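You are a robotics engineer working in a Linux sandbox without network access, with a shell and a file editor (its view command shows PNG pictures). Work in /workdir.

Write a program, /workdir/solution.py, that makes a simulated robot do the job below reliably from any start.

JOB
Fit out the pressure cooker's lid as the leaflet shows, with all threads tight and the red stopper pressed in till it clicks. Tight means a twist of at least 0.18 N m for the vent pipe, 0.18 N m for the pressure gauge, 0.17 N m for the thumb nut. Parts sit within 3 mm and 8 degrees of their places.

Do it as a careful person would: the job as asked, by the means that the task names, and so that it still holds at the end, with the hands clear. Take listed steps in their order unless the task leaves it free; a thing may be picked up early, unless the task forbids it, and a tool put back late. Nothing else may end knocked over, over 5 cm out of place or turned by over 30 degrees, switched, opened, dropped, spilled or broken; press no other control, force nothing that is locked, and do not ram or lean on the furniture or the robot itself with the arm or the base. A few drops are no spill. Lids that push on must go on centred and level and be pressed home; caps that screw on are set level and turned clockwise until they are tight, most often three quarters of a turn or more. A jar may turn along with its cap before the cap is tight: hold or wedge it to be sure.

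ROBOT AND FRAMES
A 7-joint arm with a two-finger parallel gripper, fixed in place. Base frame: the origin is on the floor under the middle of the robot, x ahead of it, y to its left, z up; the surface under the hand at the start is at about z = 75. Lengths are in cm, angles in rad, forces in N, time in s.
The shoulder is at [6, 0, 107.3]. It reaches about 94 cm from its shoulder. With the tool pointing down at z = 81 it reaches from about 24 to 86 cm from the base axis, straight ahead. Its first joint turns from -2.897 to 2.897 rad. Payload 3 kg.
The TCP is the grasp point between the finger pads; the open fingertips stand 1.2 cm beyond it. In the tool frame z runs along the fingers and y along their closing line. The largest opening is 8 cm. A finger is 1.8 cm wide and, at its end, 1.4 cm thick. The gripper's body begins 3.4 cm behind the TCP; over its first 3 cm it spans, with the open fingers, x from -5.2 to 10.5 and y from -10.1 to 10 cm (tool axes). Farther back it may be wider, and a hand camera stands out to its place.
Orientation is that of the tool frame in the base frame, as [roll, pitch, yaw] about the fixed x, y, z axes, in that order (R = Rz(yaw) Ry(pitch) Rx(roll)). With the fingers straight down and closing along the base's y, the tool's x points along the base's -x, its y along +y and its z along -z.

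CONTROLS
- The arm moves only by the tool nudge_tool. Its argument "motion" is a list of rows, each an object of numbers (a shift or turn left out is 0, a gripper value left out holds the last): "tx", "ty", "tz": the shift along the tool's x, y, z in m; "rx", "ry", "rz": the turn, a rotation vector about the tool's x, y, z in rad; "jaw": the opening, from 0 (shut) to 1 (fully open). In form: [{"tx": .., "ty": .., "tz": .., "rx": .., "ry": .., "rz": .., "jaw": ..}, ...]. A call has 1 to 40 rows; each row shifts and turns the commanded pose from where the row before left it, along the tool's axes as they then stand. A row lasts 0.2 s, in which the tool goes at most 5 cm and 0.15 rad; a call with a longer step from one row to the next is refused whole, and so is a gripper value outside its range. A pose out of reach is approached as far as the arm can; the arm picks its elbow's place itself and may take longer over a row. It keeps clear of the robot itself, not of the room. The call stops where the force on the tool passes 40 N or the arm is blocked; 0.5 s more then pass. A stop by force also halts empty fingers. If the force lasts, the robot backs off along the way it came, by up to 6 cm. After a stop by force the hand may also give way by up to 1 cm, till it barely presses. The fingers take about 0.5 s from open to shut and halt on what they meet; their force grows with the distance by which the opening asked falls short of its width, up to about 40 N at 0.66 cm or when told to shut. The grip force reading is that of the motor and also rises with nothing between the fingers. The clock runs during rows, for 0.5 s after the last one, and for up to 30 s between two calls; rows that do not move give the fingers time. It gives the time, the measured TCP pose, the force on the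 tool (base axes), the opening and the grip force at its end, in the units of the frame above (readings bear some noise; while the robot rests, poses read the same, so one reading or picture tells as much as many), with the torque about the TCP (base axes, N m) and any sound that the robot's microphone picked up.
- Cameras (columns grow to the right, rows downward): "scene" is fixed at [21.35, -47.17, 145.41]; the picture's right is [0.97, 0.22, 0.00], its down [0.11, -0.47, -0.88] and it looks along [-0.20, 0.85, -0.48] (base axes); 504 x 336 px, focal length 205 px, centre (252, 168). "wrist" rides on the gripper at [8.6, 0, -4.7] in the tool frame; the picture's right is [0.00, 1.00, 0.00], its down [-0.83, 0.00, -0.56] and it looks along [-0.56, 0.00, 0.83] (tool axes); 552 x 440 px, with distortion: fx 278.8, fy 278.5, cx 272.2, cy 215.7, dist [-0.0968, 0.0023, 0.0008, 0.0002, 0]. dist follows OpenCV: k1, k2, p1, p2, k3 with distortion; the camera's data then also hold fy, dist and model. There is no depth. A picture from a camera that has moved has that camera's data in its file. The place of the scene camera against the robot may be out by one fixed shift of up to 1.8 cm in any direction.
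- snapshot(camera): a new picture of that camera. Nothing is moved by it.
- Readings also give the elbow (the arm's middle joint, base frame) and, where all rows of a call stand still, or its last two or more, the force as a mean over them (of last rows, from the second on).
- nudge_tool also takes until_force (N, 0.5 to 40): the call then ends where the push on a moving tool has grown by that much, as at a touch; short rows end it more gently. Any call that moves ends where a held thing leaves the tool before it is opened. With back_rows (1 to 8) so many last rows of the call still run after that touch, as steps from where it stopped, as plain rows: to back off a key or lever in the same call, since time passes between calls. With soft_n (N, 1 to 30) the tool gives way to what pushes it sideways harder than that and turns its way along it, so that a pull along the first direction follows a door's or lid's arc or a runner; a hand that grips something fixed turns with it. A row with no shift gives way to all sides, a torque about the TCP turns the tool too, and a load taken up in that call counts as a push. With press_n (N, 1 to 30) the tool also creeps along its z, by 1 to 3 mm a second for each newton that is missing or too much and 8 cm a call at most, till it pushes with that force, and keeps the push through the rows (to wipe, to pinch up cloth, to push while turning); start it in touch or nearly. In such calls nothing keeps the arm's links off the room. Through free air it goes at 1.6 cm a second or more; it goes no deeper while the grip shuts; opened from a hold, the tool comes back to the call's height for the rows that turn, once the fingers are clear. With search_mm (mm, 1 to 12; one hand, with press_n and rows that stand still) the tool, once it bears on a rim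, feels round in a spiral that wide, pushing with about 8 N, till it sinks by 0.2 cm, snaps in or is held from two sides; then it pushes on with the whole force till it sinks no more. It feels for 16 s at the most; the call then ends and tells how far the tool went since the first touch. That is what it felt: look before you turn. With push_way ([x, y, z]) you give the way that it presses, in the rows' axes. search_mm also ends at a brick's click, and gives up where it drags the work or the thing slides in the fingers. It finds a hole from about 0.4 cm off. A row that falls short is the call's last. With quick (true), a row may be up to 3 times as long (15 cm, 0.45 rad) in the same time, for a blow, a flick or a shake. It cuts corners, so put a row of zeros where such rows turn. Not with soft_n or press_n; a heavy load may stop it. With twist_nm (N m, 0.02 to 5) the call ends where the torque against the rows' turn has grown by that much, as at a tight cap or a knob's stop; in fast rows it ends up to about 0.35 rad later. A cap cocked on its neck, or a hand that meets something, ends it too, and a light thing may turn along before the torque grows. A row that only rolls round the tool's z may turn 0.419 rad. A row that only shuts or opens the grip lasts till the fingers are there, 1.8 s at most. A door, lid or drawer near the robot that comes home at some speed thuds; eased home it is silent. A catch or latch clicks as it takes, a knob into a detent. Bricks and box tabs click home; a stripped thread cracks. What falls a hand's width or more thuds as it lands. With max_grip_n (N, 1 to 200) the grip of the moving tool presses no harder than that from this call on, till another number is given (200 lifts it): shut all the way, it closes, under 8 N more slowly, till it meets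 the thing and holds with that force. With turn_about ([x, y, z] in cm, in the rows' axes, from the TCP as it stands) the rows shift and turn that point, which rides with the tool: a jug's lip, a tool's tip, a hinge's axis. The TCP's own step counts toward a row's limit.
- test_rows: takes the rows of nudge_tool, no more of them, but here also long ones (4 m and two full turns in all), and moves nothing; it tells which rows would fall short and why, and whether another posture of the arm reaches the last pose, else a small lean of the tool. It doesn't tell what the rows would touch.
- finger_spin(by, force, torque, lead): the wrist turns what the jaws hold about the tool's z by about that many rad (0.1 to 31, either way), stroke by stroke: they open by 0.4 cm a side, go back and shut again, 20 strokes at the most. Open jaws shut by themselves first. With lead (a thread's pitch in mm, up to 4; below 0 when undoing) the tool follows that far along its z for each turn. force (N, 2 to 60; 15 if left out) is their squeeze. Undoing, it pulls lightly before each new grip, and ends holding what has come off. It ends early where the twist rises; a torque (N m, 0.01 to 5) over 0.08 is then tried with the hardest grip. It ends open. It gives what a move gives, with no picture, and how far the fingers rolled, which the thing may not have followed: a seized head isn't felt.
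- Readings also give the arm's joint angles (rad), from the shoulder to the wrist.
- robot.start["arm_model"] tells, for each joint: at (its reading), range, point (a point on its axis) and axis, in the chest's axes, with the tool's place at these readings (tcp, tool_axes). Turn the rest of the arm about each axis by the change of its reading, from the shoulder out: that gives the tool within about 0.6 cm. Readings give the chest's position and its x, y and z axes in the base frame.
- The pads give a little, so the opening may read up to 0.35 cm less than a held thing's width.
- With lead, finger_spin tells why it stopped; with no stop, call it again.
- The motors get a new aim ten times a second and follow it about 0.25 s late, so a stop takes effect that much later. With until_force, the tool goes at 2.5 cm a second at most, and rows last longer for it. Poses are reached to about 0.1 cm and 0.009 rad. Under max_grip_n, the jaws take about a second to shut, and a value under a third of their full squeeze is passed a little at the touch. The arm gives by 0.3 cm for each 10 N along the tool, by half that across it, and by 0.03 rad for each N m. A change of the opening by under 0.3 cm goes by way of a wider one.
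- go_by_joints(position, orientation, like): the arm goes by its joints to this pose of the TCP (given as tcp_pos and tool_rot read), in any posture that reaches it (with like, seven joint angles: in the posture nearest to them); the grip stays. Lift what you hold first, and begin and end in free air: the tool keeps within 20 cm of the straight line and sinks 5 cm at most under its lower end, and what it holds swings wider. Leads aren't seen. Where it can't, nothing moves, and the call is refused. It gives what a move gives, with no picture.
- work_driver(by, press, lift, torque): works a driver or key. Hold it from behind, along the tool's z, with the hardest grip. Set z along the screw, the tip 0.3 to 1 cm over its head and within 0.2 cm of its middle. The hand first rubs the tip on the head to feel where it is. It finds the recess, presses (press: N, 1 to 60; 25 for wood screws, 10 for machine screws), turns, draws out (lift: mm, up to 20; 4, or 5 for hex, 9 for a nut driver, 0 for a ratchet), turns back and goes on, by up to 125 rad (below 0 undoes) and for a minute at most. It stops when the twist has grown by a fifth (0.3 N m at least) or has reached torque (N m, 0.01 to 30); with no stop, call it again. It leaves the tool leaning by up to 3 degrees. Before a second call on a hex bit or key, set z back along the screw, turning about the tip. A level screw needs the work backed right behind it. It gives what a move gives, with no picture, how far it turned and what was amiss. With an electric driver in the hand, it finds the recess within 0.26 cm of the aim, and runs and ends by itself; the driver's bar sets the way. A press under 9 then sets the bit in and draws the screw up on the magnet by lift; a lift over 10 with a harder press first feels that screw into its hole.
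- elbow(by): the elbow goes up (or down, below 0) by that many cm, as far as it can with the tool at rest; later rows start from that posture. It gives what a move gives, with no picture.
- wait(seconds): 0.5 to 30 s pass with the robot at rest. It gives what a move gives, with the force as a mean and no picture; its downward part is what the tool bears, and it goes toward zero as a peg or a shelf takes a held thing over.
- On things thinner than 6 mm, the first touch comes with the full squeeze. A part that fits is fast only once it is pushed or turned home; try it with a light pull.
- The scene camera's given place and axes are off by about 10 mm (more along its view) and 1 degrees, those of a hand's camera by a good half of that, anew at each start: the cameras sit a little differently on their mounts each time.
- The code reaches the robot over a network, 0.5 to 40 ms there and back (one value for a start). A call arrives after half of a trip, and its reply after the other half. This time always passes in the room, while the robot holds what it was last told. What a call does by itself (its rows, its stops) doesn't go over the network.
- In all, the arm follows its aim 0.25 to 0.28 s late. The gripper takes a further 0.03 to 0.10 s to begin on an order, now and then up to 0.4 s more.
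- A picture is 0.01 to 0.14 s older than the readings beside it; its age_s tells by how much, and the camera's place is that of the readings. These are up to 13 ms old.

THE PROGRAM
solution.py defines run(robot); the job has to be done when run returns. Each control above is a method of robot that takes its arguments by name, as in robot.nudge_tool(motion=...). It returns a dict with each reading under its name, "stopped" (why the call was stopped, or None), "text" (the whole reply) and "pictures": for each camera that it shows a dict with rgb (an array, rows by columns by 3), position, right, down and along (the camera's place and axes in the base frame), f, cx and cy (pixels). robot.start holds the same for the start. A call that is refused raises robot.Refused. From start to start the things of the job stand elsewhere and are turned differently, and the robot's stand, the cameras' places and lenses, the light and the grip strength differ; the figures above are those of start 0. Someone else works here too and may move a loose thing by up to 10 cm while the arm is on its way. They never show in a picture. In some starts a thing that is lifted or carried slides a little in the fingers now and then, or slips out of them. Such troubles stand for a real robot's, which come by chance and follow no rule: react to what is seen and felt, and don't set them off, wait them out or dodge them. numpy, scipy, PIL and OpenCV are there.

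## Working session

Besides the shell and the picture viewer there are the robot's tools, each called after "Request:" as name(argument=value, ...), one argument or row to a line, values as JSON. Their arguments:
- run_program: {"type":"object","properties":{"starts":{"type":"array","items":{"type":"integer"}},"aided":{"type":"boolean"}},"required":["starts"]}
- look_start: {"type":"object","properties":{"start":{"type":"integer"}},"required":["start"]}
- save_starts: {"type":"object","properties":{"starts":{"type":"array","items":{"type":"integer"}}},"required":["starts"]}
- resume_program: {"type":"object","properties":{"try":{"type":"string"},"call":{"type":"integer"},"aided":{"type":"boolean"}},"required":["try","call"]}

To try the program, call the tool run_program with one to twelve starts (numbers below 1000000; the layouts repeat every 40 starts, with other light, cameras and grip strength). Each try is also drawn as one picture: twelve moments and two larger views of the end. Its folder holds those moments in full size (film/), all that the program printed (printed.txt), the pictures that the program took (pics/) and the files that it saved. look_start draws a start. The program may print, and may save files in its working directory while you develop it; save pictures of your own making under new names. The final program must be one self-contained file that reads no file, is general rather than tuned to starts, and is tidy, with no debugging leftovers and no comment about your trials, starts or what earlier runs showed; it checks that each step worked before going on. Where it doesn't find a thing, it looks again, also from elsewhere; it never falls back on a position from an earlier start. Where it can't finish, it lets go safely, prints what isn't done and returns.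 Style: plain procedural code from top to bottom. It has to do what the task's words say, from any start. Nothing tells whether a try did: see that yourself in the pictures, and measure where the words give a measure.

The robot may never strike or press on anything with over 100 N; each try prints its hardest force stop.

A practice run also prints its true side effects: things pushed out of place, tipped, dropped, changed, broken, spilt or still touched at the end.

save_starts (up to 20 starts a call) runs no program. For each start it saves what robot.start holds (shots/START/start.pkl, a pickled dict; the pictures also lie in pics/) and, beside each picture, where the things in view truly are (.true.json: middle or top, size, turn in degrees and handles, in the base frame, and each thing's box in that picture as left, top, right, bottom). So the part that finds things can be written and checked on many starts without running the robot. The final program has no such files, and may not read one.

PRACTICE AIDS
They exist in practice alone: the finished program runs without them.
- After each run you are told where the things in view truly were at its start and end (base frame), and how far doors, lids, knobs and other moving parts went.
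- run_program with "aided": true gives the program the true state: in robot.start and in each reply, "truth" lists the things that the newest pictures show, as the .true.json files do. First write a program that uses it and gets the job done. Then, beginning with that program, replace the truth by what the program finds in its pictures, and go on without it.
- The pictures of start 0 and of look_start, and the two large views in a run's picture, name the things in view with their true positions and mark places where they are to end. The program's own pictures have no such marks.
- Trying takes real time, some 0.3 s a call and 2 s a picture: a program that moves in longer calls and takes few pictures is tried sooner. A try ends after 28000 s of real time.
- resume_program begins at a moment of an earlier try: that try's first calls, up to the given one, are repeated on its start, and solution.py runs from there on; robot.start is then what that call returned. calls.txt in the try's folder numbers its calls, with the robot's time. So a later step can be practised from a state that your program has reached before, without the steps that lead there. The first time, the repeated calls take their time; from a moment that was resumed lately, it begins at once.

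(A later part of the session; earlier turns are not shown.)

```bash
cd /workdir; cat src/s40_arm.py src/s50_plan.py
```

```text
# ---------------------------------------------------------------- the arm

def act(robot, control, **arguments):
    """Run a control and note its readings."""
    reply = getattr(robot, control)(**arguments)
    note(reply)
    return reply


def note(reply):
    state["tool"] = pose_of(Rotation.from_euler("xyz", reply["tool_rot"]).as_matrix(), reply["tcp_pos"])
    state["opening"], state["elbow"] = reply["opening"], np.array(reply["elbow"])


def bearing_of(place):
    return np.arctan2(place[1] - state["shoulder"][1], place[0] - state["shoulder"][0])


def range_of(place):
    return np.hypot(*(np.asarray(place)[:2] - state["shoulder"][:2]))


def around(bearing, distance, height):
    return np.array([*(state["shoulder"][:2] + distance * heading(bearing)[:2]), height])


def heading(yaw):
    return np.array([np.cos(yaw), np.sin(yaw), 0.0])


def hand_down(place, yaw):
    """The tool pointing down, with its camera looking along the yaw."""
    return pose_of(turn([0, 0, yaw]) @ DOWN, place)


def aim_camera(target, yaw, distance, slope):
    """The tool's pose from which the camera looks at the target, along the yaw and down by the slope."""
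    axes = turn([0, 0, yaw]) @ turn([0, slope - CAMERA_SLOPE, 0]) @ DOWN
    eye = target + distance * (np.sin(slope) * UP - np.cos(slope) * heading(yaw))
    return pose_of(axes, eye - axes @ CAMERA_ON_TOOL[:3, 3])


def posture(tools):
    """For tool poses: the wrist's centre, the forearm's way, the last joint's angle, and the slack (cm) to the arm's limits."""
    x, y, z, place = np.moveaxis(tools[..., :3, :], -1, 0)
    flange = place - HAND_LENGTH * z - state["shoulder"]
    offset = unit(flange * [1, 1, 0])
    for _ in range(5):
        wrist = flange - WRIST_OFFSET * offset
        span, level = np.linalg.norm(wrist, axis=-1), unit(wrist * [1, 1, 0])
        bend = np.arccos(np.clip((span ** 2 + FOREARM ** 2 - UPPER_ARM ** 2) / (2 * span * FOREARM), -1, 1))
        pitch = (np.arcsin(wrist[..., 2] / span) - bend - FOREARM_KINK)[..., None]
        forearm, over = np.cos(pitch) * level + np.sin(pitch) * UP, np.cos(pitch) * UP - np.sin(pitch) * level
        offset = unit(np.cross(z, np.cross(forearm + 0.12 * over, z)))
    roll = wrap(np.arctan2(np.sum(offset * y, axis=-1), -np.sum(offset * x, axis=-1)) + WRIST_MIDDLE) - WRIST_MIDDLE
    slack = np.min([LONGEST_SPAN - span, span - SHORTEST_SPAN, 10 * (WRIST_TRAVEL - np.abs(roll + WRIST_MIDDLE)),
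                    20 * (0.04 - np.sum(z * over, axis=-1))], axis=0)
    return wrist + state["shoulder"], forearm, roll, slack


def lean_and_yaw(pose):
    """A tool's orientation as a lean from straight down and a yaw within the wrist's travel."""
    lean = turn_between(-UP, pose[:3, 2])
    ahead = -lean.T @ pose[:3, 0]
    middle = bearing_of(pose[:3, 3]) - posture(pose)[2]
    return cv2.Rodrigues(lean)[0].ravel(), middle + wrap(np.arctan2(ahead[1], ahead[0]) - middle)


def backed(tool, distance):
    """The tool's pose drawn back along its fingers."""
    return pose_of(tool[:3, :3], tool[:3, 3] - distance * tool[:3, 2])


def hover(place, yaw, height):
    """The tool aimed at a place from so far off, leaning as little as the arm's reach allows."""
    sideways = np.cross(heading(bearing_of(place)), UP)
    tools = [backed(pose_of(turn(lean * sideways) @ hand_down(place, yaw)[:3, :3], place), height)
             for lean in sorted(np.arange(-0.4, 0.75, 0.05), key=abs)]
    return tools[np.argmax(np.minimum(posture(np.array(tools))[3], 1.5))]


def line_of(start, goal, step=3.5):
    """Poses from start to goal that keep off the robot's stand and unwind the wrist the right way."""
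    (lean0, yaw0), (lean1, yaw1) = lean_and_yaw(start), lean_and_yaw(goal)
    shift = goal[:3, 3] - start[:3, 3]
    swing = np.hypot(np.linalg.norm(lean1 - lean0), yaw1 - yaw0)
    count = int(max(np.linalg.norm(shift) / step, swing / 0.11)) + 1
    nearest = min(36.0, range_of(start[:3, 3]), range_of(goal[:3, 3]))
    poses = []
    for t in np.arange(1, count + 1) / count:
        place = start[:3, 3] + t * shift
        place = around(bearing_of(place), max(range_of(place), nearest - 0.05), place[2])
        axes = turn(lean0 + t * (lean1 - lean0)) @ hand_down(place, yaw0 + t * (yaw1 - yaw0))[:3, :3]
        poses.append(pose_of(axes, place))
    return poses


def follow(robot, poses, opening=None, **options):
    """Take the tool through the poses; gives the last reply."""
    for first in range(0, len(poses), 40):
        rows = []
        for pose in poses[first:first + 40]:
            step = np.linalg.inv(state["aim"]) @ pose
            values = [*(step[:3, 3] / 100), *cv2.Rodrigues(step[:3, :3])[0].ravel()]
            rows.append({key: float(value) for key, value in zip(("tx", "ty", "tz", "rx", "ry", "rz"), values)})
            state["aim"] = pose
        if opening is not None:
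            rows[0]["jaw"] = float(np.clip(opening / WIDEST, 0, 1))
        reply = act(robot, "nudge_tool", motion=rows, **options)
        if reply["stopped"] or not close_to(state["tool"], state["aim"], 1.0, 0.05):
            state["aim"] = state["tool"]
            break
    return reply


def close_to(pose, other, distance, angle):
    return (np.linalg.norm(pose[:3, 3] - other[:3, 3]) < distance
            and np.linalg.norm(cv2.Rodrigues(pose[:3, :3].T @ other[:3, :3])[0]) < angle)


def move(robot, goal, step=3.5, **options):
    return follow(robot, line_of(state["aim"], goal, step), **options)


def look(robot):
    """Let the arm come to rest and take a picture with the hand's camera."""
    act(robot, "wait", seconds=0.5)
    view = view_of(robot.snapshot(camera="wrist")["pictures"]["wrist"], state["opening"])
    if state["grip"]:
        corners = [outof(state["grip"]["held"], piece) for piece in pieces_of(SHAPES[state["grip"]["part"]["name"]])]
        view["held"] = np.array([[some.min(axis=0), some.max(axis=0)] for some in corners])
    drift = cv2.Rodrigues(state["tool"][:3, :3] @ state["aim"][:3, :3].T)[0].ravel()
    state["aim"] = shifted(state["aim"], 0.5 * np.concatenate([state["tool"][:3, 3] - state["aim"][:3, 3], drift]))
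    return view


def set_jaws(robot, opening, **options):
    return act(robot, "nudge_tool", motion=[{"jaw": float(np.clip(opening / WIDEST, 0, 1))}], **options)


def raise_elbow(robot):
    """Bring the elbow back over the line from shoulder to wrist, if it has wandered."""
    aside = heading(bearing_of(posture(state["tool"])[0]) + np.pi / 2)
    if abs((state["elbow"] - state["shoulder"]) @ aside) > 4:
        try:
            act(robot, "elbow", by=20)
        except robot.Refused:
            pass


# ---------------------------------------------------------------- planning

def box_points(box, gap):
    low, high = np.array(box, float)
    ticks = [np.linspace(a, b, int((b - a) / gap) + 2) for a, b in zip(low, high)]
    points = np.stack(np.meshgrid(*ticks), axis=-1).reshape(-1, 3)
    return points[np.any((points[:, :2] == low[:2]) | (points[:, :2] == high[:2]), axis=1) | (points[:, 2] == high[2])]


@functools.cache
def finger_points(opening):
    boxes = finger_boxes(opening)
    boxes[:2, 1, 2] = FINGER_TIP
    return np.vstack([box_points(box, 0.33 if i < 2 else 0.45) for i, box in enumerate(boxes)])


@functools.cache
def hand_points():
    axis = {"at": np.zeros(2), "half": np.zeros(2)}
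    return np.vstack([box_points(box, 1.3) for box in HAND_BOXES] + [ring_of(axis, *ring, 44) for ring in HAND_RINGS])


def gap_under(tools, points, heights):
    """For each pose of the tool, the least height of these points of it over the map."""
    gaps = [np.zeros(0)]
    for some in np.array_split(tools, len(tools) // 400 + 1):
        places = points @ some[:, :3, :3].transpose(0, 2, 1) + some[:, None, :3, 3]
        gaps.append((places[..., 2] - ground_at(heights, places)).min(axis=1))
    return np.concatenate(gaps)


def gap_under_arm(tools, heights):
    """The least height of the hand's body, the wrist and the forearm over the map, less what they should keep."""
    wrist, forearm, _, _ = posture(tools)
    balls = (wrist[:, None] - np.array([0, 8, 16])[:, None] * forearm[:, None])[:, :, None] + 4 * CROSS
    under_arm = (balls[..., 2] - ground_at(heights, balls)).min(axis=(1, 2))
    return np.minimum(gap_under(tools, hand_points(), heights) - 0.3, under_arm - ARM_RADIUS)


def obstacles(without=None):
    """The map of heights with all loose parts on it."""
    return heights_of([part for part in others(without) if part["seat"] is None], state["floor"])


def strain(tools):
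    """A cost for each pose of the tool that grows toward the arm's limits, and is endless beyond them."""
    _, _, roll, slack = posture(tools)
    cost = 0.12 * (roll + WRIST_MIDDLE) ** 2 + 0.5 * np.maximum(2.5 - slack, 0)
    return np.where((slack > 0.3) & (tools[..., 2, 2] < -0.55), cost, np.inf)


def room_for(tools, width, opening, maps):
    """How far over each pose the fingers must stay as they open and shut, and a cost for coming close to things."""
    fine, coarse = maps
    fingers = np.minimum(*(gap_under(tools, finger_points(span), fine) for span in (width, opening)))
    hand = gap_under_arm(tools, coarse)
    crowding = np.clip(0.15 - gap_under(tools, finger_points(opening), coarse), 0, 0.8) + 0.5 * np.clip(0.8 - hand, 0, 1)
    return np.maximum(np.maximum(FINGER_GAP - fingers, -hand), 0), crowding


def maps_of(heights):
    return widened(heights, 0.15), widened(heights, 0.75)


@functools.cache
def holds_of(name):
    """Ways to hold a part: its pose in the tool's frame, its width there, and a cost."""
    holds = []
    for height, half, width, across in PARTS[name]["grips"]:
        for lean in np.radians(np.arange(-180, 180, 7.5)):
            axes = turn([0, lean, 0]) @ DOWN @ turn([0, 0, across])
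            for aside in (0, -0.35, 0.35, -0.65, 0.65) if abs(lean) > 0.2 else (0,):
                for depth in (0.25, 0.45, 0.6, 0.75, 0.9, 1.0):
                    line = [aside, 0, depth] + np.outer(np.linspace(-half, half, 21), axes[:, 2])
                    covered = 2 * half * np.mean((np.abs(line[:, 0]) < 0.85) & (np.abs(line[:, 2] - 0.18) < 1))
                    cost = max(1.2 - covered, 0) + 1.6 * aside ** 2 + 0.2 * abs(aside) + 1.2 * abs(lean) + 0.6 * depth ** 2 + 0.1 * across
                    if covered > 0.42:
                        holds.append((pose_of(axes, [aside, 0, depth] - height * axes[:, 2]), width, cost))
    return holds


def spins_of(name):
    """The turns about its own axis that leave a part the same."""
    count = 32 if PARTS[name]["round"] else 2
    return np.array([upright(np.zeros(3), yaw) for yaw in np.arange(count) * 2 * np.pi / count])


def tidied(name, pose):
    """The same part, stood straight if it nearly is; a round one with its y axis level."""
    middle, axis = middle_of(name, pose), pose[:3, 2]
    axes = turn_between(axis, np.sign(axis[2]) * UP) @ pose[:3, :3] if abs(axis[2]) > 0.997 else pose[:3, :3]
    if PARTS[name]["round"]:
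        level = unit(np.cross(UP, axes[:, 2] if abs(axis[2]) <= 0.997 else heading(bearing_of(middle))))
        axes = np.column_stack([np.cross(level, axes[:, 2]), level, axes[:, 2]])
    return pose_of(axes, middle - axes @ ball_of(SHAPES[name])[0])


def turned_over(name, pose):
    axes = pose[:3, :3] @ DOWN
    return pose_of(axes, middle_of(name, pose) - axes @ ball_of(SHAPES[name])[0])


def seat_of(part):
    return state["lid"] @ upright([*part["place"], PARTS[part["name"]]["seat"]])


def plan_seat(part, held, width, maps, near=None):
    """The best pose of the tool with the part seated, how far over it the hand must stay, and the cost."""
    facts = PARTS[part["name"]]
    lean = np.arccos(np.clip(-held[2, 2], -1, 1))
    if lean > (0.06 if facts["twist"] else 1.2 if facts["round"] else 0.5):
        return None, 0.0, np.inf
    tools = seat_of(part) @ spins_of(part["name"]) @ np.linalg.inv(held)
    short, crowding = room_for(tools, width, width + 1.0, maps)
    costs = np.where(short <= facts["fall"], strain(tools) + 0.5 * crowding + 1.5 * short, np.inf)
    if facts["twist"]:
        costs = np.mean([np.roll(costs, step) for step in range(round(STROKE * len(tools) / (2 * np.pi)) + 1)], axis=0)
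    if near is not None:
        costs += 0.3 * Rotation.from_matrix(near[:3, :3].T @ tools[:, :3, :3]).magnitude()
    return tools[costs.argmin()], short[costs.argmin()], costs.min()


def set_downs(name, held, width):
    """Poses of the tool that put a held part on level ground at the origin, and their costs, the best first."""
    tools = np.array([pose_of(turn([0, lean, 0]) @ DOWN, np.zeros(3)) for lean in np.radians(np.arange(-50, 51, 2.5))])
    poses = tools @ held
    low = (np.vstack(pieces_of(SHAPES[name])) @ poses[:, 2, :3].T + poses[:, 2, 3]).min(axis=0)
    hand = np.minimum((finger_points(width) @ tools[:, 2, :3].T).min(axis=0) - FINGER_GAP,
                      (hand_points() @ tools[:, 2, :3].T).min(axis=0) - 0.4)
    drop = np.maximum(low - hand + 0.02, 0)
    tools[:, :3, 3] = -poses[:, :3, 3] * [1, 1, 0] + np.outer(drop - low, UP)
    costs = 4 * np.arccos(np.clip(poses[:, 2, 2], -1, 1)) + 3 * drop
    order = [i for i in np.argsort(costs) if drop[i] < 0.5]
    return tools[order], costs[order]


def neat_grasps(name, pose):
    """Grasps with the pads flat on a part's sides: the tool's poses, the hold, its width and its cost."""
    alike = [pose, turned_over(name, pose)] if PARTS[name]["flips"] else [pose]
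    poses = np.concatenate([same @ spins_of(name) for same in alike])
    return [(poses @ np.linalg.inv(held), held, width, cost) for held, width, cost in holds_of(name)]


def rough_grasps(name, pose):
    """Grasps from any side, good enough to fetch a part from where no neat one reaches."""
    corners, grasps = outof(pose, np.vstack(pieces_of(SHAPES[name]))), []
    bulk = outof(pose, [0, 0, PARTS[name]["grips"][0][0]])
    for yaw in np.arange(40) * np.pi / 20:
        across = heading(yaw + np.pi / 2)
        spans = (corners - bulk) @ across
        width, slant = round(np.ptp(spans), 1), abs(pose[:3, 2] @ across)
        middle = bulk + across * (spans.max() + spans.min()) / 2
        for lean in np.radians(np.arange(-55, 56, 5)) if width < WIDEST - 0.7 else ():
            axes = turn([0, 0, yaw]) @ turn([0, lean, 0]) @ DOWN
            for aside, depth in itertools.product((0, -0.35, 0.35, -0.65, 0.65), (0.55, 0.8, 1.0)):
                tool = pose_of(axes, middle - axes @ [aside, 0, depth])
                cost = 4 * slant * np.sqrt(1 - slant ** 2) + slant + 0.5 * abs(lean) + 2 * abs(aside) + depth
                grasps.append((tool[None], np.linalg.inv(tool) @ pose, width, cost))
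    return grasps


def best_grasp(part, grasps, neat):
    """Of these grasps, the best to take the part straight to its seat, or else to set it down most upright."""
    maps, with_part = maps_of(obstacles(part)), maps_of(obstacles())
    best, limit = None, np.inf
    for tools, held, width, cost in sorted(grasps, key=lambda grasp: grasp[3]):
        if cost > limit:
            break
        costs = cost + strain(tools)
        for failed in part["failed"]:
            costs += 1.5 * (np.einsum("nij,ij->n", tools[:, :3, :3], failed[:3, :3]) > 2.8)
        tools, costs = tools[costs < limit], costs[costs < limit]
        for margin, extra in ((1.4, 0), (0.8, 0.6), (2.4, 0.8)) if len(tools) else ():
            opening = min(width + margin, WIDEST)
            short, crowding = room_for(tools, width, opening, maps)
            clear = (short == 0) & (room_for(tools, opening, opening, with_part)[0] == 0)
            totals = np.where(clear, costs + crowding + extra, np.inf)
            if totals.min() < limit:
                direct = plan_seat(part, held, width, maps)[2] if neat else np.inf
                onward = min([direct, *(REGRASP_COST + set_downs(part["name"], held, width)[1])]) if neat else 0
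                if totals.min() + onward < limit:
                    limit = totals.min() + onward
                    best = {"tool": tools[totals.argmin()], "held": held, "width": width, "opening": opening,
                            "neat": neat, "direct": onward == direct}
                break
    return best


def plan_grasp(part):
    name, pose = part["name"], tidied(part["name"], part["pose"])
    return best_grasp(part, neat_grasps(name, pose), True) or best_grasp(part, rough_grasps(name, pose), False)


def strain_of_regrasp(poses):
    """For parts that will fall on their sides: how hard it would be to take them up again, leaning toward their tops."""
    tops = np.arctan2(poses[:, 1, 2], poses[:, 0, 2])
    lying = np.array([upright(pose[:3, 3], top) for pose, top in zip(poses, tops)])
    return np.minimum(strain(lying @ pose_of(turn([0, 0.8, 0]) @ DOWN, UP)), 3)


def plan_set_down(part, held, width):
    """The pose of the tool that puts the held part down, as upright as can be, on a clear and level spot."""
    name, heights = part["name"], obstacles(part)
    maps = maps_of(heights)
    uneven = [widened(heights, reach) + widened(-heights, reach) > 0.1 for reach in (1.5, 3)]
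    spots = grid_about(state["lid"][:3, 3], 50, 2)
    spots[:, 2] = ground_at(heights, spots)
    inset = np.array([cv2.pointPolygonTest(state["top"], spot[:2].tolist(), True) for spot in spots])
    spots = spots[(inset > 4) & (spots[:, 2] < state["table"] + 1) & ~ground_at(uneven[0], spots)]
    spots = spots[[abs(range_of(spot) - 55) < 19 for spot in spots]]
    places = np.array([upright(spot, yaw) for spot in spots for yaw in np.arange(16) * np.pi / 8]).reshape(-1, 4, 4)
    way = 0.015 * np.linalg.norm(places[:, :2, 3] - state["tool"][:2, 3], axis=1)
    best, limit = None, np.inf
    for tool, cost in zip(*set_downs(name, held, width)):
        if cost + 0.7 > limit:
            break
        base = outof(tool @ held, skin_of(name)[::40]) @ places[:, :3, :3].transpose(0, 2, 1) + places[:, None, :3, 3]
        near, far = (ground_at(mask, base).mean(axis=1) for mask in uneven)
        tools = places @ tool
        costs = np.where(near == 0, cost + strain(tools) + way + 2 * far, np.inf)
        if tilt_of(tool @ held) > 0.45:
            costs += strain_of_regrasp(tools @ held)
        order = np.argsort(costs)[:min(400, np.count_nonzero(costs < limit))]
        short, crowding = room_for(tools[order], width, min(width + 1.4, WIDEST), maps)
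        costs = np.where(short == 0, costs[order] + crowding, np.inf)
        if len(costs) and costs.min() < limit:
            best, limit = tools[order[costs.argmin()]], costs.min()
    return best


def lifts_for(tools, opening):
    """How far each pose of the tool must be raised to pass well over everything, with what it holds."""
    grip = state["grip"]
    heights = widened(obstacles(grip and grip["part"]), 1.2)
    points = np.vstack([finger_points(round(span, 1)) for span in (opening, state["opening"])])
    if grip:
        points = np.vstack([points, outof(grip["held"], skin_of(grip["part"]["name"])[::15])])
    return np.maximum(np.maximum(1.3 - gap_under(tools, points, heights), 0.8 - gap_under_arm(tools, heights)), 0)


def route_to(goal, opening):
    """Poses that lead to the goal through free air: straight up, across, and straight down."""
    line = np.array([state["aim"], *line_of(state["aim"], goal, 3.0)])
    apart = np.abs(np.subtract.outer(*[np.arange(len(line))] * 2))
    lifts = np.max(lifts_for(line, opening) - 1.6 * np.maximum(apart - 1, 0), axis=1).clip(0)
    up, down = (np.linspace(0, lift, int(np.ceil(lift / 2.5)) + 1) for lift in lifts[[0, -1]])
    return ([raised(line[0], lift) for lift in up[1:]] + [raised(pose, lift) for pose, lift in zip(line, lifts)]
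            + [raised(goal, lift) for lift in down[::-1]])
```

```bash
cd /workdir; cat src/s60_look.py src/s70_work.py
```

```text
# ---------------------------------------------------------------- going and looking

def lost_grip():
    return state["grip"] is not None and state["opening"] < 0.5


def travel(robot, goal, opening=None):
    """Take the tool to the goal through free air; tells whether it got there with what it holds."""
    for _ in range(3):
        follow(robot, route_to(goal, opening or state["opening"]), opening)
        if lost_grip():
            return False
        raise_elbow(robot)
        if close_to(state["tool"], goal, 0.6, 0.04):
            return True
        debug("fell short", goal[:3, 3], state["tool"][:3, 3], np.round(posture(goal)[2:], 2))  # DEV
    return False


def look_from(robot, tools):
    """Pictures from these poses of the tool, each raised as far as the things below call for."""
    views, opening = [], None if state["grip"] else WIDEST
    for tool, lift in zip(tools, lifts_for(np.array(tools), opening or state["opening"])):
        travel(robot, raised(tool, lift), opening)
        views.append(look(robot))
    return views


def look_round(robot, place, height, count=3):
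    """Pictures of a place from several sides, with the tool so far from it."""
    rolls = np.arange(-1.4, 3.1, 0.2)
    tools = np.array([hover(place, bearing_of(place) + roll, height) for roll in rolls])
    costs = 0.3 * lifts_for(tools, WIDEST) + np.minimum(strain(tools), 5)
    away = np.abs(rolls + posture(state["aim"])[2])
    rounds = [np.arange(count)[::way] * 6 + first for first in range(len(rolls) - 6 * (count - 1)) for way in (1, -1)]
    return look_from(robot, tools[min(rounds, key=lambda picks: costs[picks].sum() + 0.4 * away[picks[0]])])


def survey(robot, swing=0.0):
    """Pictures that cover the table on both sides of the lid."""
    bearings = [(bearing_of(state["lid"][:3, 3]) + np.radians(angle + swing), distance) for angle, distance in TABLE_VIEWS]
    return look_from(robot, [aim_camera(around(bearing, distance, state["table"]), bearing, 38, np.radians(70))
                             for bearing, distance in bearings])


def views_of_lid(robot, count=None):
    middle = state["lid"][:3, 3] + 0.7 * UP
    return look_from(robot, [aim_camera(middle, bearing_of(middle) + roll, distance, np.radians(slope))
                             for roll, distance, slope in LID_VIEWS[:count]])


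def measure_lid(robot, view):
    """Find the lid, and use it to learn the camera's true seat, the light's colour and the table's height."""
    ahead = bearing_of(state["tool"][:3, 3])
    for swing in (0, 0.6, -0.6, 0.2, 1.2, -1.2, -0.2):
        lid, support = spot_lid(view)
        if support > LID_SEEN:
            state["lid"] = lid
            map_floor()
            views = views_of_lid(robot)
            lid, support = calibrate(lid, views)
            debug("calibrated", support, lid[:3, 3], np.degrees(yaw_of(lid)))  # DEV
            if support > LID_SEEN:
                colours = np.vstack([laid_out(view, level_grid(lid[:3, 3], 12, 0.5))[0].reshape(-1, 3) for view in views])
                colours = colours[(colours.min(axis=1) > 30) & (colours.max(axis=1) < 235)]
                state.update(lid=lid, table=lid[2, 3] - LID_HEIGHT, doubt=0.25, white=np.median(colours / colours[:, 1:2], axis=0))
                map_floor()
                return views
            state["mount"] = np.eye(4)
        move(robot, aim_camera(around(ahead + swing, 54, state["table"]), ahead + swing, 42, np.radians(70)))
        view = look(robot)
    return None


def find_lid_again(robot):
    """Look for a lid that is no longer where it was."""
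    for _ in range(3):
        middle = state["lid"][:3, 3]
        views = look_from(robot, [aim_camera(middle, bearing_of(middle) + roll, 34, np.radians(68)) for roll in (-0.4, 0.6, 1.6)])
        lid, support = max((spot_lid(view) for view in views), key=lambda item: item[1])
        lid[2, 3] = middle[2]
        lid, _ = fit(LID_DISH, lid, views, [2, 2, 1e-3, 1e-4, 1e-4, 1e-4], (8, 6, 4, 3))
        if support > 0.3:
            state["lid"] = turn_lid(lid[:3, 3], views, fittings())
            if follow_lid(views):
                return True
    return False


def take_stock(robot, lid_views):
    """Find the boards, the leaflet and the parts."""
    views = survey(robot)
    state["stands"] = find_stands(views)
    map_floor()
    known = [outof(state["lid"], np.vstack(pieces_of(LID_DISH)))]
    known += [outof(stand["pose"], np.vstack(pieces_of(BOARD))) for stand in state["stands"] if stand["name"] != "leaflet"]
    for part in sorted(state["parts"], key=lambda part: list(PARTS).index(part["name"])):
        part["pose"], worth = find_part(part, lid_views + views, state["lid"][:3, 3], 62)
        debug("found", part["name"], worth, part["pose"] is not None and middle_of(part["name"], part["pose"]))  # DEV
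        if worth > SURE:
            known.append(part["pose"][None, :3, 3])
    state["top"] = cv2.convexHull(np.vstack(known)[:, :2].astype(np.float32))


def locate(robot, part):
    """Measure a part's pose from close by; where it is gone, search round there and then the whole table."""
    name, part["mistakes"] = part["name"], []
    for attempt in range(7):
        if part["pose"] is None:
            views = survey(robot, (0, 9, -9)[attempt % 3])
            state["stands"] = find_stands(views)
            map_floor()
            part["pose"], worth = find_part(part, views, state["lid"][:3, 3], 62)
            debug("surveyed for", name, worth)  # DEV
            if part["pose"] is None:
                continue
        place = middle_of(name, part["pose"])
        place[2] = min(place[2], ground_at(state["floor"], place) + ball_of(SHAPES[name])[0][2] + 0.3)
        views = look_round(robot, place, 9.5 if PARTS[name]["round"] else 12)
        pose, worth = recognise(name, place, 2.0, views)
        debug("close", name, worth, middle_of(name, pose), np.degrees(tilt_of(pose)))  # DEV
        if worth > FOUND and not taken(part, pose):
            part["pose"] = pose
            return True
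        part["mistakes"].append(place)
        wider = look_from(robot, [aim_camera(place, bearing_of(place) + roll, 30, np.radians(68)) for roll in (1.6, 0.6, -0.4)])
        part["pose"], worth = find_part(part, wider + views, place, 24)
        debug("nearby", name, worth)  # DEV
        if worth < FOUND:
            part["pose"] = None
    return False


def held_as_seen(grip, view):
    """The held part's pose in the tool's frame, put right where the view shows that it has slid."""
    name, tool = grip["part"]["name"], view["tool"]
    view = {key: value for key, value in view.items() if key not in ("held", "free")}
    kept, support = fit(SHAPES[name], tool @ grip["held"], [view], [0.02, 0.02, 0.02, 1e-3, 1e-3, 1e-3], (3, 2), axes=tool[:3, :3])
    slides = [pose_of(turn([0, lean, 0]), [aside, 0, along])
              for lean, aside, along in itertools.product((0, -0.25, 0.25), (0, -0.3, 0.3), (0, 0.35, 0.7))]
    slid, better = max((fit(SHAPES[name], tool @ slide @ grip["held"], [view], [0.3, 0.02, 0.3, 1e-3, 0.2, 1e-3],
                            (6, 4, 3, 2, 2), axes=tool[:3, :3]) for slide in slides), key=lambda item: item[1])
    _d = np.linalg.inv(tool) @ slid  # DEV
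    debug("held", name, support, better, _d[:3, 3] - grip["held"][:3, 3], np.degrees(cv2.Rodrigues(_d[:3, :3] @ grip["held"][:3, :3].T)[0].ravel()))  # DEV
    return np.linalg.inv(tool) @ slid if better > support + 0.1 else grip["held"]


def inspect(robot, part):
    """Look for a part on its seat; gives its pose in the seat's frame, or None if it is not seen there."""
    name, facts = part["name"], PARTS[part["name"]]
    views = look_round(robot, middle_of(name, seat_of(part)), 8 if facts["round"] else 11, 2)
    if not follow_lid(views, [(SHAPES[name], seat_of(part))]) and not find_lid_again(robot):
        return None
    behind = [(LID_DISH + fittings(), state["lid"])]
    pose, support = max((fit(SHAPES[name], raised(seat_of(part), height), views, [0.3, 0.3, 0.5, 0.1, 0.1, 0.05], (5, 4, 3, 2, 2), behind)
                         for height in np.arange(0, facts["mouth"] - facts["seat"] + 0.2, 0.3)), key=lambda item: item[1])
    offset = np.linalg.inv(seat_of(part)) @ pose
    debug("inspect", name, support, offset[:3, 3], np.degrees(tilt_of(offset)), np.degrees(yaw_of(offset)))  # DEV
    part["pose"] = pose if support > FOUND else seat_of(part)
    return offset if support > FOUND and np.hypot(*offset[:2, 3]) < 0.5 else None


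# ---------------------------------------------------------------- handling the parts

def let_go(robot, margin=1.0):
    """Open the fingers a little and draw them up."""
    grip, state["grip"] = state["grip"], None
    grip["part"]["pose"] = state["tool"] @ grip["held"]
    set_jaws(robot, grip["width"] + margin)
    move(robot, raised(state["aim"], 3), 0.5, until_force=6)


def pick_up(robot, part):
    """Grasp a part that has just been measured and lift it clear; tells whether it is in the hand."""
    grasp = plan_grasp(part)
    debug("grasp", grasp and (grasp["neat"], grasp["direct"], outof(grasp["held"], [0, 0, PARTS[part["name"]]["grips"][0][0]]), round(180 - np.degrees(tilt_of(grasp["held"]))), round(180 - np.degrees(tilt_of(grasp["tool"]))), grasp["opening"], np.round(posture(grasp["tool"])[2:], 2)))  # DEV
    if grasp is None:
        return False
    tool = grasp["tool"]
    if not travel(robot, raised(tool, 3.5), grasp["opening"]):
        part["failed"].append(tool)
        return False
    support = fit(SHAPES[part["name"]], part["pose"], [look(robot)], [0.1, 0.1, 0.1, 0.03, 0.03, 0.03], (3, 2))[1]
    debug("still there", support)  # DEV
    if support < 0.3:
        part["failed"].append(tool)
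        return False
    move(robot, tool, 0.35, until_force=4)
    state["grip"] = {**grasp, "part": part}
    if close_to(state["tool"], tool, 0.35, 0.04):
        set_jaws(robot, 0, max_grip_n=GRIP_FORCE)
        slip = (np.linalg.inv(state["tool"]) @ tool @ grasp["held"] - grasp["held"])[:3, 3]
        state["grip"]["held"] = pose_of(grasp["held"][:3, :3], grasp["held"][:3, 3] + slip * [1, 0, 1])
        debug("gripped", state["opening"], grasp["width"], slip)  # DEV
        if abs(state["opening"] + 0.1 - grasp["width"]) < 0.3 or state["opening"] > 0.5 and not grasp["neat"]:
            reply = move(robot, raised(state["aim"], 2.5), 0.5, until_force=8)
            if not reply["stopped"] and not lost_grip():
                return True
    debug("pick failed", state["tool"][:3, 3] - tool[:3, 3], state["opening"])  # DEV
    part["failed"].append(tool)
    let_go(robot, grasp["opening"] - grasp["width"])
    return False


def set_down(robot):
    """Put the held part on a clear spot, as upright as can be, to take it up anew."""
    grip = state["grip"]
    tool = plan_set_down(grip["part"], grip["held"], grip["width"])
    debug("set down", tool is not None and (tool[:3, 3], round(np.degrees(tilt_of(tool @ grip["held"]))), round(180 - np.degrees(tilt_of(tool))), np.round(posture(tool)[2:], 2)))  # DEV
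    if tool is None or not travel(robot, raised(tool, 2)):
        below = outof(state["aim"] @ grip["held"], skin_of(grip["part"]["name"]))
        tool = raised(state["aim"], -np.min(below[:, 2] - ground_at(obstacles(grip["part"]), below)))
    if not lost_grip():
        move(robot, raised(tool, -0.1), 0.2, until_force=3)
    let_go(robot, 1.4)


def line_up(robot, part):
    """Hold the part over its seat by what the camera shows of both; gives the tool's pose there and how far to stay over it."""
    grip, facts, tool = state["grip"], PARTS[part["name"]], None
    for _ in range(5):
        better, short, cost = plan_seat(part, grip["held"], grip["width"], maps_of(obstacles(part)), tool)
        if np.isinf(cost):
            return None
        if tool is not None and close_to(better, tool, 0.4, 0.05):
            debug("lined up", better[:3, 3] - tool[:3, 3], short)  # DEV
            return better, short
        tool = better
        if not travel(robot, raised(tool, facts["mouth"] - facts["seat"] + 2.2)):
            return None
        view = look(robot)
        grip["held"] = held_as_seen(grip, view)
        if not follow_lid([view]):
            if not find_lid_again(robot):
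                return None
            tool = None
    return None


def feel_for_hole(robot):
    down = state["aim"][:3, :3].T @ -UP
    act(robot, "nudge_tool", motion=[{}] * 4, press_n=6, search_mm=3, push_way=down.tolist())
    state["aim"] = state["tool"]


def slide_home(robot, part, tool, short):
    """Lower the held part along its guide; tells whether it went in."""
    facts = PARTS[part["name"]]
    entry = facts["mouth"] - facts["seat"]
    move(robot, raised(tool, entry + 0.5), 0.5, until_force=3)
    for searched in range(4):
        here = state["aim"][2, 3] - tool[2, 3]
        move(robot, raised(state["aim"], (short or -0.15) - here), 0.15, until_force=4, soft_n=1)
        state["aim"], height = state["tool"], state["tool"][2, 3] - tool[2, 3]
        debug("slid to", height, state["tool"][:2, 3] - tool[:2, 3])  # DEV
        if lost_grip() or height < short + 0.25:
            break
        if height > entry - 0.4:
            if searched > 1:
                return False
            feel_for_hole(robot)
            debug("felt", state["tool"][:3, 3] - tool[:3, 3])  # DEV
            if state["tool"][2, 3] - tool[2, 3] < short + 0.25:
                break
    return True


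def screw_tight(robot, part, tool):
    """Turn the part down its thread, stroke by stroke, till it bears the twist; tells whether it did."""
    twist = PARTS[part["name"]]["twist"] + TWIST_MARGIN
    set_jaws(robot, 0, max_grip_n=200)
    for _ in range(50):
        reply = act(robot, "finger_spin", by=STROKE, force=15, torque=twist, lead=THREAD_LEAD)
        state["aim"] = state["tool"]
        debug("spin", state["tool"][:3, 3] - tool[:3, 3], yaw_of(state["tool"]) - yaw_of(tool), reply["clock"], reply["stopped"])  # DEV
        if reply["stopped"]:
            return "twist" in reply["stopped"]
        move(robot, pose_of(tool[:3, :3], [*tool[:2, 3], state["tool"][2, 3]]))
    return False


def insert(robot, part):
    """Bring the held part onto its seat and let go; tells whether it got that far."""
    facts = PARTS[part["name"]]
    for _ in range(3):
        found = line_up(robot, part)
        if found is None:
            return False
        tool, short = found
        entry = facts["mouth"] - facts["seat"]
        if facts["twist"]:
            move(robot, raised(tool, entry + 0.5), 0.5, until_force=3)
            move(robot, raised(tool, -0.1), 0.12, until_force=3, soft_n=1)
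            debug("on thread", state["tool"][:3, 3] - tool[:3, 3])  # DEV
            part["tight"] = screw_tight(robot, part, tool)
        elif not slide_home(robot, part, tool, short):
            continue
        let_go(robot)
        return True
    return False


def press_home(robot, part, force):
    """Press on the top of a part with the shut fingers; gives what was heard."""
    top = np.vstack(pieces_of(SHAPES[part["name"]]))[:, 2].max()
    tools = seat_of(part) @ spins_of("stopper") @ pose_of(DOWN, (top + FINGER_TIP) * UP)
    short, crowding = room_for(tools, 0, 0, maps_of(obstacles(part)))
    tool = tools[np.argmin(strain(tools) + 10 * short + crowding)]
    above = part["pose"][2, 3] - seat_of(part)[2, 3] + 1.0
    if not travel(robot, raised(tool, above), 0.01):
        return ""
    heard = move(robot, raised(tool, -0.4), 0.15, until_force=4)["text"]
    heard += act(robot, "nudge_tool", motion=[{}] * 8, press_n=force)["text"]
    debug("pressed", state["tool"][:3, 3] - tool[:3, 3], [l for l in heard.split("\n") if "heard" in l or "force" in l])  # DEV
    state["aim"] = state["tool"]
    move(robot, raised(state["aim"], 3), 1)
    return heard


def seated(offset):
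    return offset is not None and np.hypot(*offset[:2, 3]) < 0.25 and abs(offset[2, 3]) < 0.25 and tilt_of(offset) < 0.1


def fit_part(robot, part):
    """One step of the leaflet; tells whether the part ends on its seat."""
    for _ in range(9):
        checkpoint(part)  # DEV
        if not locate(robot, part):
            return False
        if not pick_up(robot, part):
            continue
        if not (state["grip"]["direct"] and insert(robot, part)):
            set_down(robot)
            continue
        offset = inspect(robot, part)
        if offset is not None and part["name"] == "stopper":
            press_home(robot, part, 15)
            offset = inspect(robot, part)
        if seated(offset):
            part["seat"] = upright(offset[:3, 3] + [*part["place"], PARTS[part["name"]]["seat"]])
            map_floor()
            return True
    return False


def run(robot):
    note(robot.start)
    state["aim"] = state["tool"]
    state["shoulder"] = np.add(robot.start["chest position"], robot.start["arm_model"]["point"][0])
    state["parts"] = [{"name": name, "place": place, "pose": None, "seat": None, "failed": []} for name, place in LEAFLET_STEPS]
    if not resumed():  # DEV
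        lid_views = measure_lid(robot, view_of(robot.start["pictures"]["wrist"], state["opening"]))
        if lid_views is None:
            print("Not done: the lid was not found, so no part is fitted.")
            return
        take_stock(robot, lid_views)
    for part in state["parts"]:
        if part["seat"] is None and not fit_part(robot, part):
            break
    travel(robot, hand_down(state["lid"][:3, 3] + 22 * UP, bearing_of(state["lid"][:3, 3])), WIDEST)
    missing = [part["name"] for part in state["parts"] if part["seat"] is None]
    print("Not fitted: " + ", ".join(missing) + "." if missing else "All parts are fitted.")
```

```bash
cd /workdir; cat src/s20_shapes.py src/s30_see.py
```

```text
# ---------------------------------------------------------------- poses and shapes

def pose_of(axes, place):
    pose = np.eye(4)
    pose[:3, :3], pose[:3, 3] = axes, place
    return pose


def turn(vector):
    return cv2.Rodrigues(np.asarray(vector, float))[0]


def turn_between(a, b):
    """The smallest turn that takes the unit vector a to b."""
    axis = np.cross(a, b)
    if np.linalg.norm(axis) < 1e-9:
        return np.eye(3) if a @ b > 0 else turn(np.pi * unit(np.cross(a, [0.6, 0.8, 0.01])))
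    return turn(unit(axis) * np.arctan2(np.linalg.norm(axis), a @ b))


def unit(vector):
    return vector / (np.linalg.norm(vector, axis=-1, keepdims=True) + 1e-12)


def wrap(angle):
    return (angle + np.pi) % (2 * np.pi) - np.pi


def upright(place, yaw=0.0):
    return pose_of(turn([0, 0, yaw]), place)


def raised(pose, height):
    return pose_of(pose[:3, :3], pose[:3, 3] + height * UP)


def yaw_of(pose):
    return np.arctan2(pose[1, 0], pose[0, 0])


def tilt_of(pose):
    return np.arccos(np.clip(pose[2, 2], -1, 1))


def outof(pose, points):
    return np.asarray(points, float) @ pose[:3, :3].T + pose[:3, 3]


def into(pose, points):
    return (np.asarray(points, float) - pose[:3, 3]) @ pose[:3, :3]


def body(profile, at=(0, 0), half=(0, 0), solid=True, gap=0.17):
    """A profile of (radius, height) points swept round a rectangle of the given half sides."""
    profile, at, half = np.array(profile, float), np.array(at, float), np.array(half, float)
    steps = np.diff(profile, axis=0)
    normals = unit(np.column_stack([steps[:, 1], -steps[:, 0]]))
    rims = []
    for i in range(1, len(profile) - 1):
        radius, height = profile[i]
        count = 4 * int(np.clip(round(radius * np.pi / 2 / gap), 3, 50))
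        angles = (np.arange(count) + 0.5) * 2 * np.pi / count
        out = np.column_stack([np.cos(angles), np.sin(angles)])
        base = np.sign(out) * half
        for k in np.flatnonzero(half):
            count = int(half[k] / gap) + 1
            along = np.outer(np.linspace(-1, 1, count + 2)[1:-1], half * np.eye(2)[k])
            for side in (np.eye(2)[1 - k], -np.eye(2)[1 - k]):
                out = np.vstack([out, np.tile(side, (count, 1))])
                base = np.vstack([base, along + side * half])
        before, after = normals[i - 1], normals[i]
        convex = before[0] * after[1] - before[1] * after[0] > 0
        fixed = [height, *before, *after, convex, before @ after < 0.95 and
                 min(np.linalg.norm(steps[i - 1:i + 1], axis=1)) > 0.25]
        rims.append(np.column_stack([at + base + radius * out, out, np.tile(fixed, (len(out), 1))]))
    walls = [(*(profile[i] + steps[i] * t), *normals[i], *steps[i]) for i in range(len(steps))
             if steps[i, 1] > 0.25
             for t in np.linspace(0, 1, int(steps[i, 1] / gap) + 3)[1:-1]]
    rising = np.flatnonzero(steps[:, 1] > 0)
    outer = np.vstack([profile[[i, i + 1]] for i in rising]) if solid else None
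    return {"at": at, "half": half, "rims": np.vstack(rims), "outer": outer, "profile": profile,
            "walls": np.array(walls).reshape(-1, 6)}


def hole(radius, height, at=(0, 0)):
    return body([(radius + 1, height), (radius, height), (radius, height - 1)], at, solid=False, gap=0.12)


def moved(shape, shift):
    """The shape shifted within its own frame."""
    x, y, z = shift
    return [{"at": part["at"] + [x, y], "half": part["half"], "profile": part["profile"] + [0, z],
             "outer": None if part["outer"] is None else part["outer"] + [0, z],
             "rims": part["rims"] + np.pad([x, y, 0, 0, z], (0, 6)), "walls": part["walls"] + [0, z, 0, 0, 0, 0]}
            for part in shape]


def inside(shape, points, grow=0.0):
    """Which of the points (in the shape's own frame) lie within it."""
    hit = np.zeros(points.shape[:-1], bool)
    for part in shape:
        if part["outer"] is None:
            continue
        radii, heights = part["outer"].T
        near = (points[..., 2] > heights[0] - grow) & (points[..., 2] < heights[-1] + grow)
        some = points[near]
        off = np.maximum(np.abs(some[:, :2] - part["at"]) - part["half"], 0)
        hit[near] |= np.hypot(*off.T) < np.interp(some[:, 2], heights, radii) + grow
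    return hit


def ring_of(part, radius, height, count):
    angles = (np.arange(count) + 0.5) * 2 * np.pi / count
    out = np.column_stack([np.cos(angles), np.sin(angles)])
    return np.column_stack([part["at"] + np.sign(out) * part["half"] + radius * out, np.full(count, height)])


def pieces_of(shape):
    """The corners of the convex pieces that make up a shape."""
    for part in shape:
        if "pieces" not in part:
            pairs = [] if part["outer"] is None else part["outer"].reshape(-1, 2, 2)
            part["pieces"] = [np.vstack([ring_of(part, *end, 20) for end in pair]) for pair in pairs]
    return [piece for part in shape for piece in part["pieces"]]


def ball_of(shape):
    """The middle and radius of a ball round a shape."""
    corners = np.vstack(pieces_of(shape))
    middle = (corners.min(axis=0) + corners.max(axis=0)) / 2
    return middle, np.linalg.norm(corners - middle, axis=1).max()


def edges_of(shape, eye):
    """All edge points of a shape with their directions, and which of them show from the eye."""
    points, ways, shown = [], [], []
    for part in shape:
        rims, walls = part["rims"], part["walls"]
        point, out = rims[:, [0, 1, 4]], rims[:, 2:4]
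        sight = eye - point
        level = np.sum(sight[:, :2] * out, axis=1)
        first = rims[:, 5] * level + rims[:, 6] * sight[:, 2] > 0
        second = rims[:, 7] * level + rims[:, 8] * sight[:, 2] > 0
        points.append(point)
        ways.append(np.column_stack([-out[:, 1], out[:, 0], np.zeros(len(out))]))
        shown.append((first != second) & (rims[:, 9] > 0) | first & second & (rims[:, 10] > 0))
        radius, height, across, up, widen, rise = walls.T
        for side in (1, -1):
            corner = np.tile(part["at"], (len(walls), 1))
            for _ in range(2):
                sight = eye[:2] - corner
                cosine = (radius - up * (eye[2] - height) / across) / (np.hypot(*sight.T) + 1e-9)
                angle = np.arctan2(sight[:, 1], sight[:, 0]) + side * np.arccos(np.clip(cosine, -1, 1))
                out = np.column_stack([np.cos(angle), np.sin(angle)])
                corner = part["at"] + np.sign(out) * part["half"]
            points.append(np.column_stack([corner + radius[:, None] * out, height]))
            ways.append(unit(np.column_stack([widen[:, None] * out, rise])))
            shown.append(np.abs(cosine) < 0.97)
    points, ways, shown = np.vstack(points), np.vstack(ways), np.concatenate(shown)
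    rays = points[shown, None] + unit(eye - points[shown])[:, None] * RAY_STEPS[:, None]
    shown[shown] = ~inside(shape, rays, -0.015).any(axis=1)
    return points, ways, shown


# ---------------------------------------------------------------- pictures

def view_of(picture, opening):
    """A wrist picture with the camera's nominal pose and the tool's pose that goes with it."""
    left, _, right = np.linalg.svd(np.column_stack([picture[k] for k in ("right", "down", "along")]))
    nominal = pose_of(left @ right, picture["position"])
    return {"image": cv2.GaussianBlur(picture["rgb"].astype(np.float32), (0, 0), 0.6),
            "nominal": nominal, "tool": nominal @ np.linalg.inv(CAMERA_ON_TOOL), "opening": opening,
            "focal": np.array([picture["f"], picture.get("fy", picture["f"])]),
            "centre": np.array([picture["cx"], picture["cy"]]),
            "lens": np.array(picture.get("dist", np.zeros(5)), float)}


def camera_of(view):
    return view["nominal"] @ state["mount"]


def to_pixels(view, local):
    """Pixels of points in the camera's frame; points out of sight land far outside the picture."""
    depth = np.maximum(local[..., 2], 1e-3)
    x, y = local[..., 0] / depth, local[..., 1] / depth
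    r2 = np.minimum(x * x + y * y, 3.0)
    k1, k2, p1, p2, k3 = view["lens"]
    gain = 1 + r2 * (k1 + r2 * (k2 + r2 * k3))
    bent = np.stack([x * gain + 2 * p1 * x * y + p2 * (r2 + 2 * x * x),
                     y * gain + 2 * p2 * x * y + p1 * (r2 + 2 * y * y)], axis=-1)
    return np.clip(bent * view["focal"] + view["centre"], -5000, 5000)


def project(view, points):
    return to_pixels(view, into(camera_of(view), points))


def rays_of(view, pixels):
    matrix = np.array([[view["focal"][0], 0, view["centre"][0]], [0, view["focal"][1], view["centre"][1]], [0, 0, 1]])
    flat = cv2.undistortPoints(np.asarray(pixels, float).reshape(-1, 1, 2), matrix, view["lens"])[:, 0]
    return unit(np.column_stack([flat, np.ones(len(flat))])) @ camera_of(view)[:3, :3].T


def sample(image, pixels):
    """The picture's values at an array of pixels of any shape."""
    flat = pixels.reshape(-1, 2).astype(np.float32)
    padded = np.zeros((len(flat) // 1024 + 1, 1024, 2), np.float32)
    padded.reshape(-1, 2)[:len(flat)] = flat
    values = cv2.remap(image, padded, None, cv2.INTER_LINEAR, borderMode=cv2.BORDER_REPLICATE)
    return values.reshape(-1, *image.shape[2:])[:len(flat)].reshape(pixels.shape[:-1] + image.shape[2:])


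def finger_boxes(opening):
    boxes = []
    for near, far, low, high in FINGER_BOXES:
        for side in (1, -1):
            y = sorted([side * (opening / 2 + near), side * (opening / 2 + far)])
            boxes.append([[-FINGER_HALF, y[0], low], [FINGER_HALF, y[1], high]])
    return np.array(boxes)


def in_sight(view, points):
    """Which points lie in the picture with no finger, hand or held thing before them."""
    height, width = view["image"].shape[:2]
    pixels = project(view, points)
    clear = np.all((pixels > 3) & (pixels < [width - 4, height - 4]), axis=1)
    eye = into(view["tool"], camera_of(view)[:3, 3])
    ways = into(view["tool"], points) - eye + 1e-9
    boxes = np.concatenate([finger_boxes(view["opening"]), [PALM_BOX], view.get("held", np.zeros((0, 2, 3)))])
    boxes = boxes + np.array([[-1], [1]]) * state["doubt"]
    crossings = (boxes[None] - eye) / ways[:, None, None]
    enter, leave = crossings.min(axis=2).max(axis=2), crossings.max(axis=2).min(axis=2)
    return clear & ~np.any((enter < leave) & (enter < 1) & (leave > 0), axis=1)


def outline(shape, pose, view, blockers=()):
    """The edge points that a view should show: places, pixels and normals in the picture."""
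    eye = camera_of(view)[:3, 3]
    points, ways, shown = edges_of(shape, into(pose, eye))
    points, ways = outof(pose, points[shown]), ways[shown] @ pose[:3, :3].T
    keep = in_sight(view, points)
    for other, other_pose in blockers:
        rays = points[:, None] + unit(eye - points)[:, None] * RAY_STEPS[:, None]
        keep &= ~inside(other, into(other_pose, rays), 0.05).any(axis=1)
    points, ways = points[keep], ways[keep]
    pixels = project(view, points)
    along = unit(project(view, points + 0.02 * ways) - pixels)
    return points, pixels, np.column_stack([along[:, 1], -along[:, 0]])


def find_edges(view, pixels, normals, reach):
    """For each point the offset (pixels) of the likeliest edge along its normal, and that edge's weight."""
    offsets = np.arange(-reach - 1.5, reach + 1.6, 0.5)
    along = np.column_stack([-normals[:, 1], normals[:, 0]])
    grid = (pixels[:, None, None] + offsets[:, None, None] * normals[:, None, None]
            + np.array([-1.0, 0, 1])[:, None] * along[:, None, None])
    values = sample(view["image"], grid)
    across = np.linalg.norm((values[:, 3:] - values[:, :-3]).mean(axis=2), axis=-1) / 1.5
    lengthwise = np.linalg.norm(values[:, 1:-2, 2] + values[:, 2:-1, 2] - values[:, 1:-2, 0] - values[:, 2:-1, 0], axis=-1) / 4
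    places = offsets[1:-2] + 0.25
    left, middle, right = across[:, :-2], across[:, 1:-1], across[:, 2:]
    weight = middle ** 2 / (middle ** 2 + 2 * lengthwise[:, 1:-1] ** 2 + EDGE_FLOOR ** 2)
    merit = (middle >= left) * (middle > right) * weight * np.sqrt(middle) * np.exp(-(places[1:-1] / reach) ** 2)
    best = np.arange(len(pixels)), merit.argmax(axis=1)
    shift = 0.25 * (left[best] - right[best]) / np.minimum(left[best] - 2 * middle[best] + right[best], -1e-6)
    return places[1:-1][best[1]] + np.clip(shift, -0.25, 0.25), weight[best] * (merit[best] > 0)


def shifted(pose, step):
    return pose_of(turn(step[3:]) @ pose[:3, :3], pose[:3, 3] + step[:3])


def edge_equations(shape, pose, view, reach, blockers):
    """Edge offsets, their weights, and their slopes against the thing's pose and the camera's mount."""
    points, pixels, normals = outline(shape, pose, view, blockers)
    if len(points) < 4:
        return np.zeros(0), np.zeros(0), np.zeros((0, 12))
    offset, weight = find_edges(view, pixels, normals, reach)
    camera = camera_of(view)
    local = into(camera, points)
    slope = np.column_stack([np.sum((to_pixels(view, local + 1e-3 * axis) - pixels) * normals, axis=1) * 1e3
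                             for axis in np.eye(3)])
    world = slope @ camera[:3, :3].T
    return offset, weight, np.hstack([world, np.cross(points - pose[:3, 3], world), -slope, -np.cross(local, slope)])


def fit(shape, pose, views, spread, reaches=(5, 4, 3, 2, 2), blockers=(), mount=False, axes=np.eye(3)):
    """Move a shape till its edges lie on those of the views; gives the pose and the share of edges met.

    spread holds how far it may shift along and turn about the given axes. With mount, the camera's
    seat on the hand is fitted too."""
    count = 12 if mount else 6
    frame = np.kron(np.eye(2), axes)
    prior = np.zeros((12, 12))
    prior[:6, :6] = frame @ np.diag(np.square(spread) ** -1.0) @ frame.T
    prior[6:, 6:] = np.diag(np.square(MOUNT_SPREAD) ** -1.0)
    prior, moved, support = prior[:count, :count], np.zeros(count), 0.0
    for reach in reaches:
        found = [edge_equations(shape, pose, view, reach, blockers) for view in views]
        offset, weight, slopes = (np.concatenate(column) for column in zip(*found))
        if len(offset) < 8:
            return pose, 0.0
        slopes, step = slopes[:, :count], np.zeros(count)
        for scale in (0.6, 0.4, 0.25, 0.25):
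            trust = weight / (1 + ((offset - slopes @ step) / (scale * reach)) ** 2) ** 2
            step = np.linalg.solve(slopes.T @ (slopes * trust[:, None]) + prior,
                                   slopes.T @ (trust * offset) - prior @ moved)
        support = np.mean(weight * np.exp(-((offset - slopes @ step) / 1.2) ** 2))
        pose, moved = shifted(pose, step[:6]), moved + step
        if mount:
            state["mount"] = state["mount"] @ pose_of(turn(step[9:]), step[6:9])
    return pose, support
```

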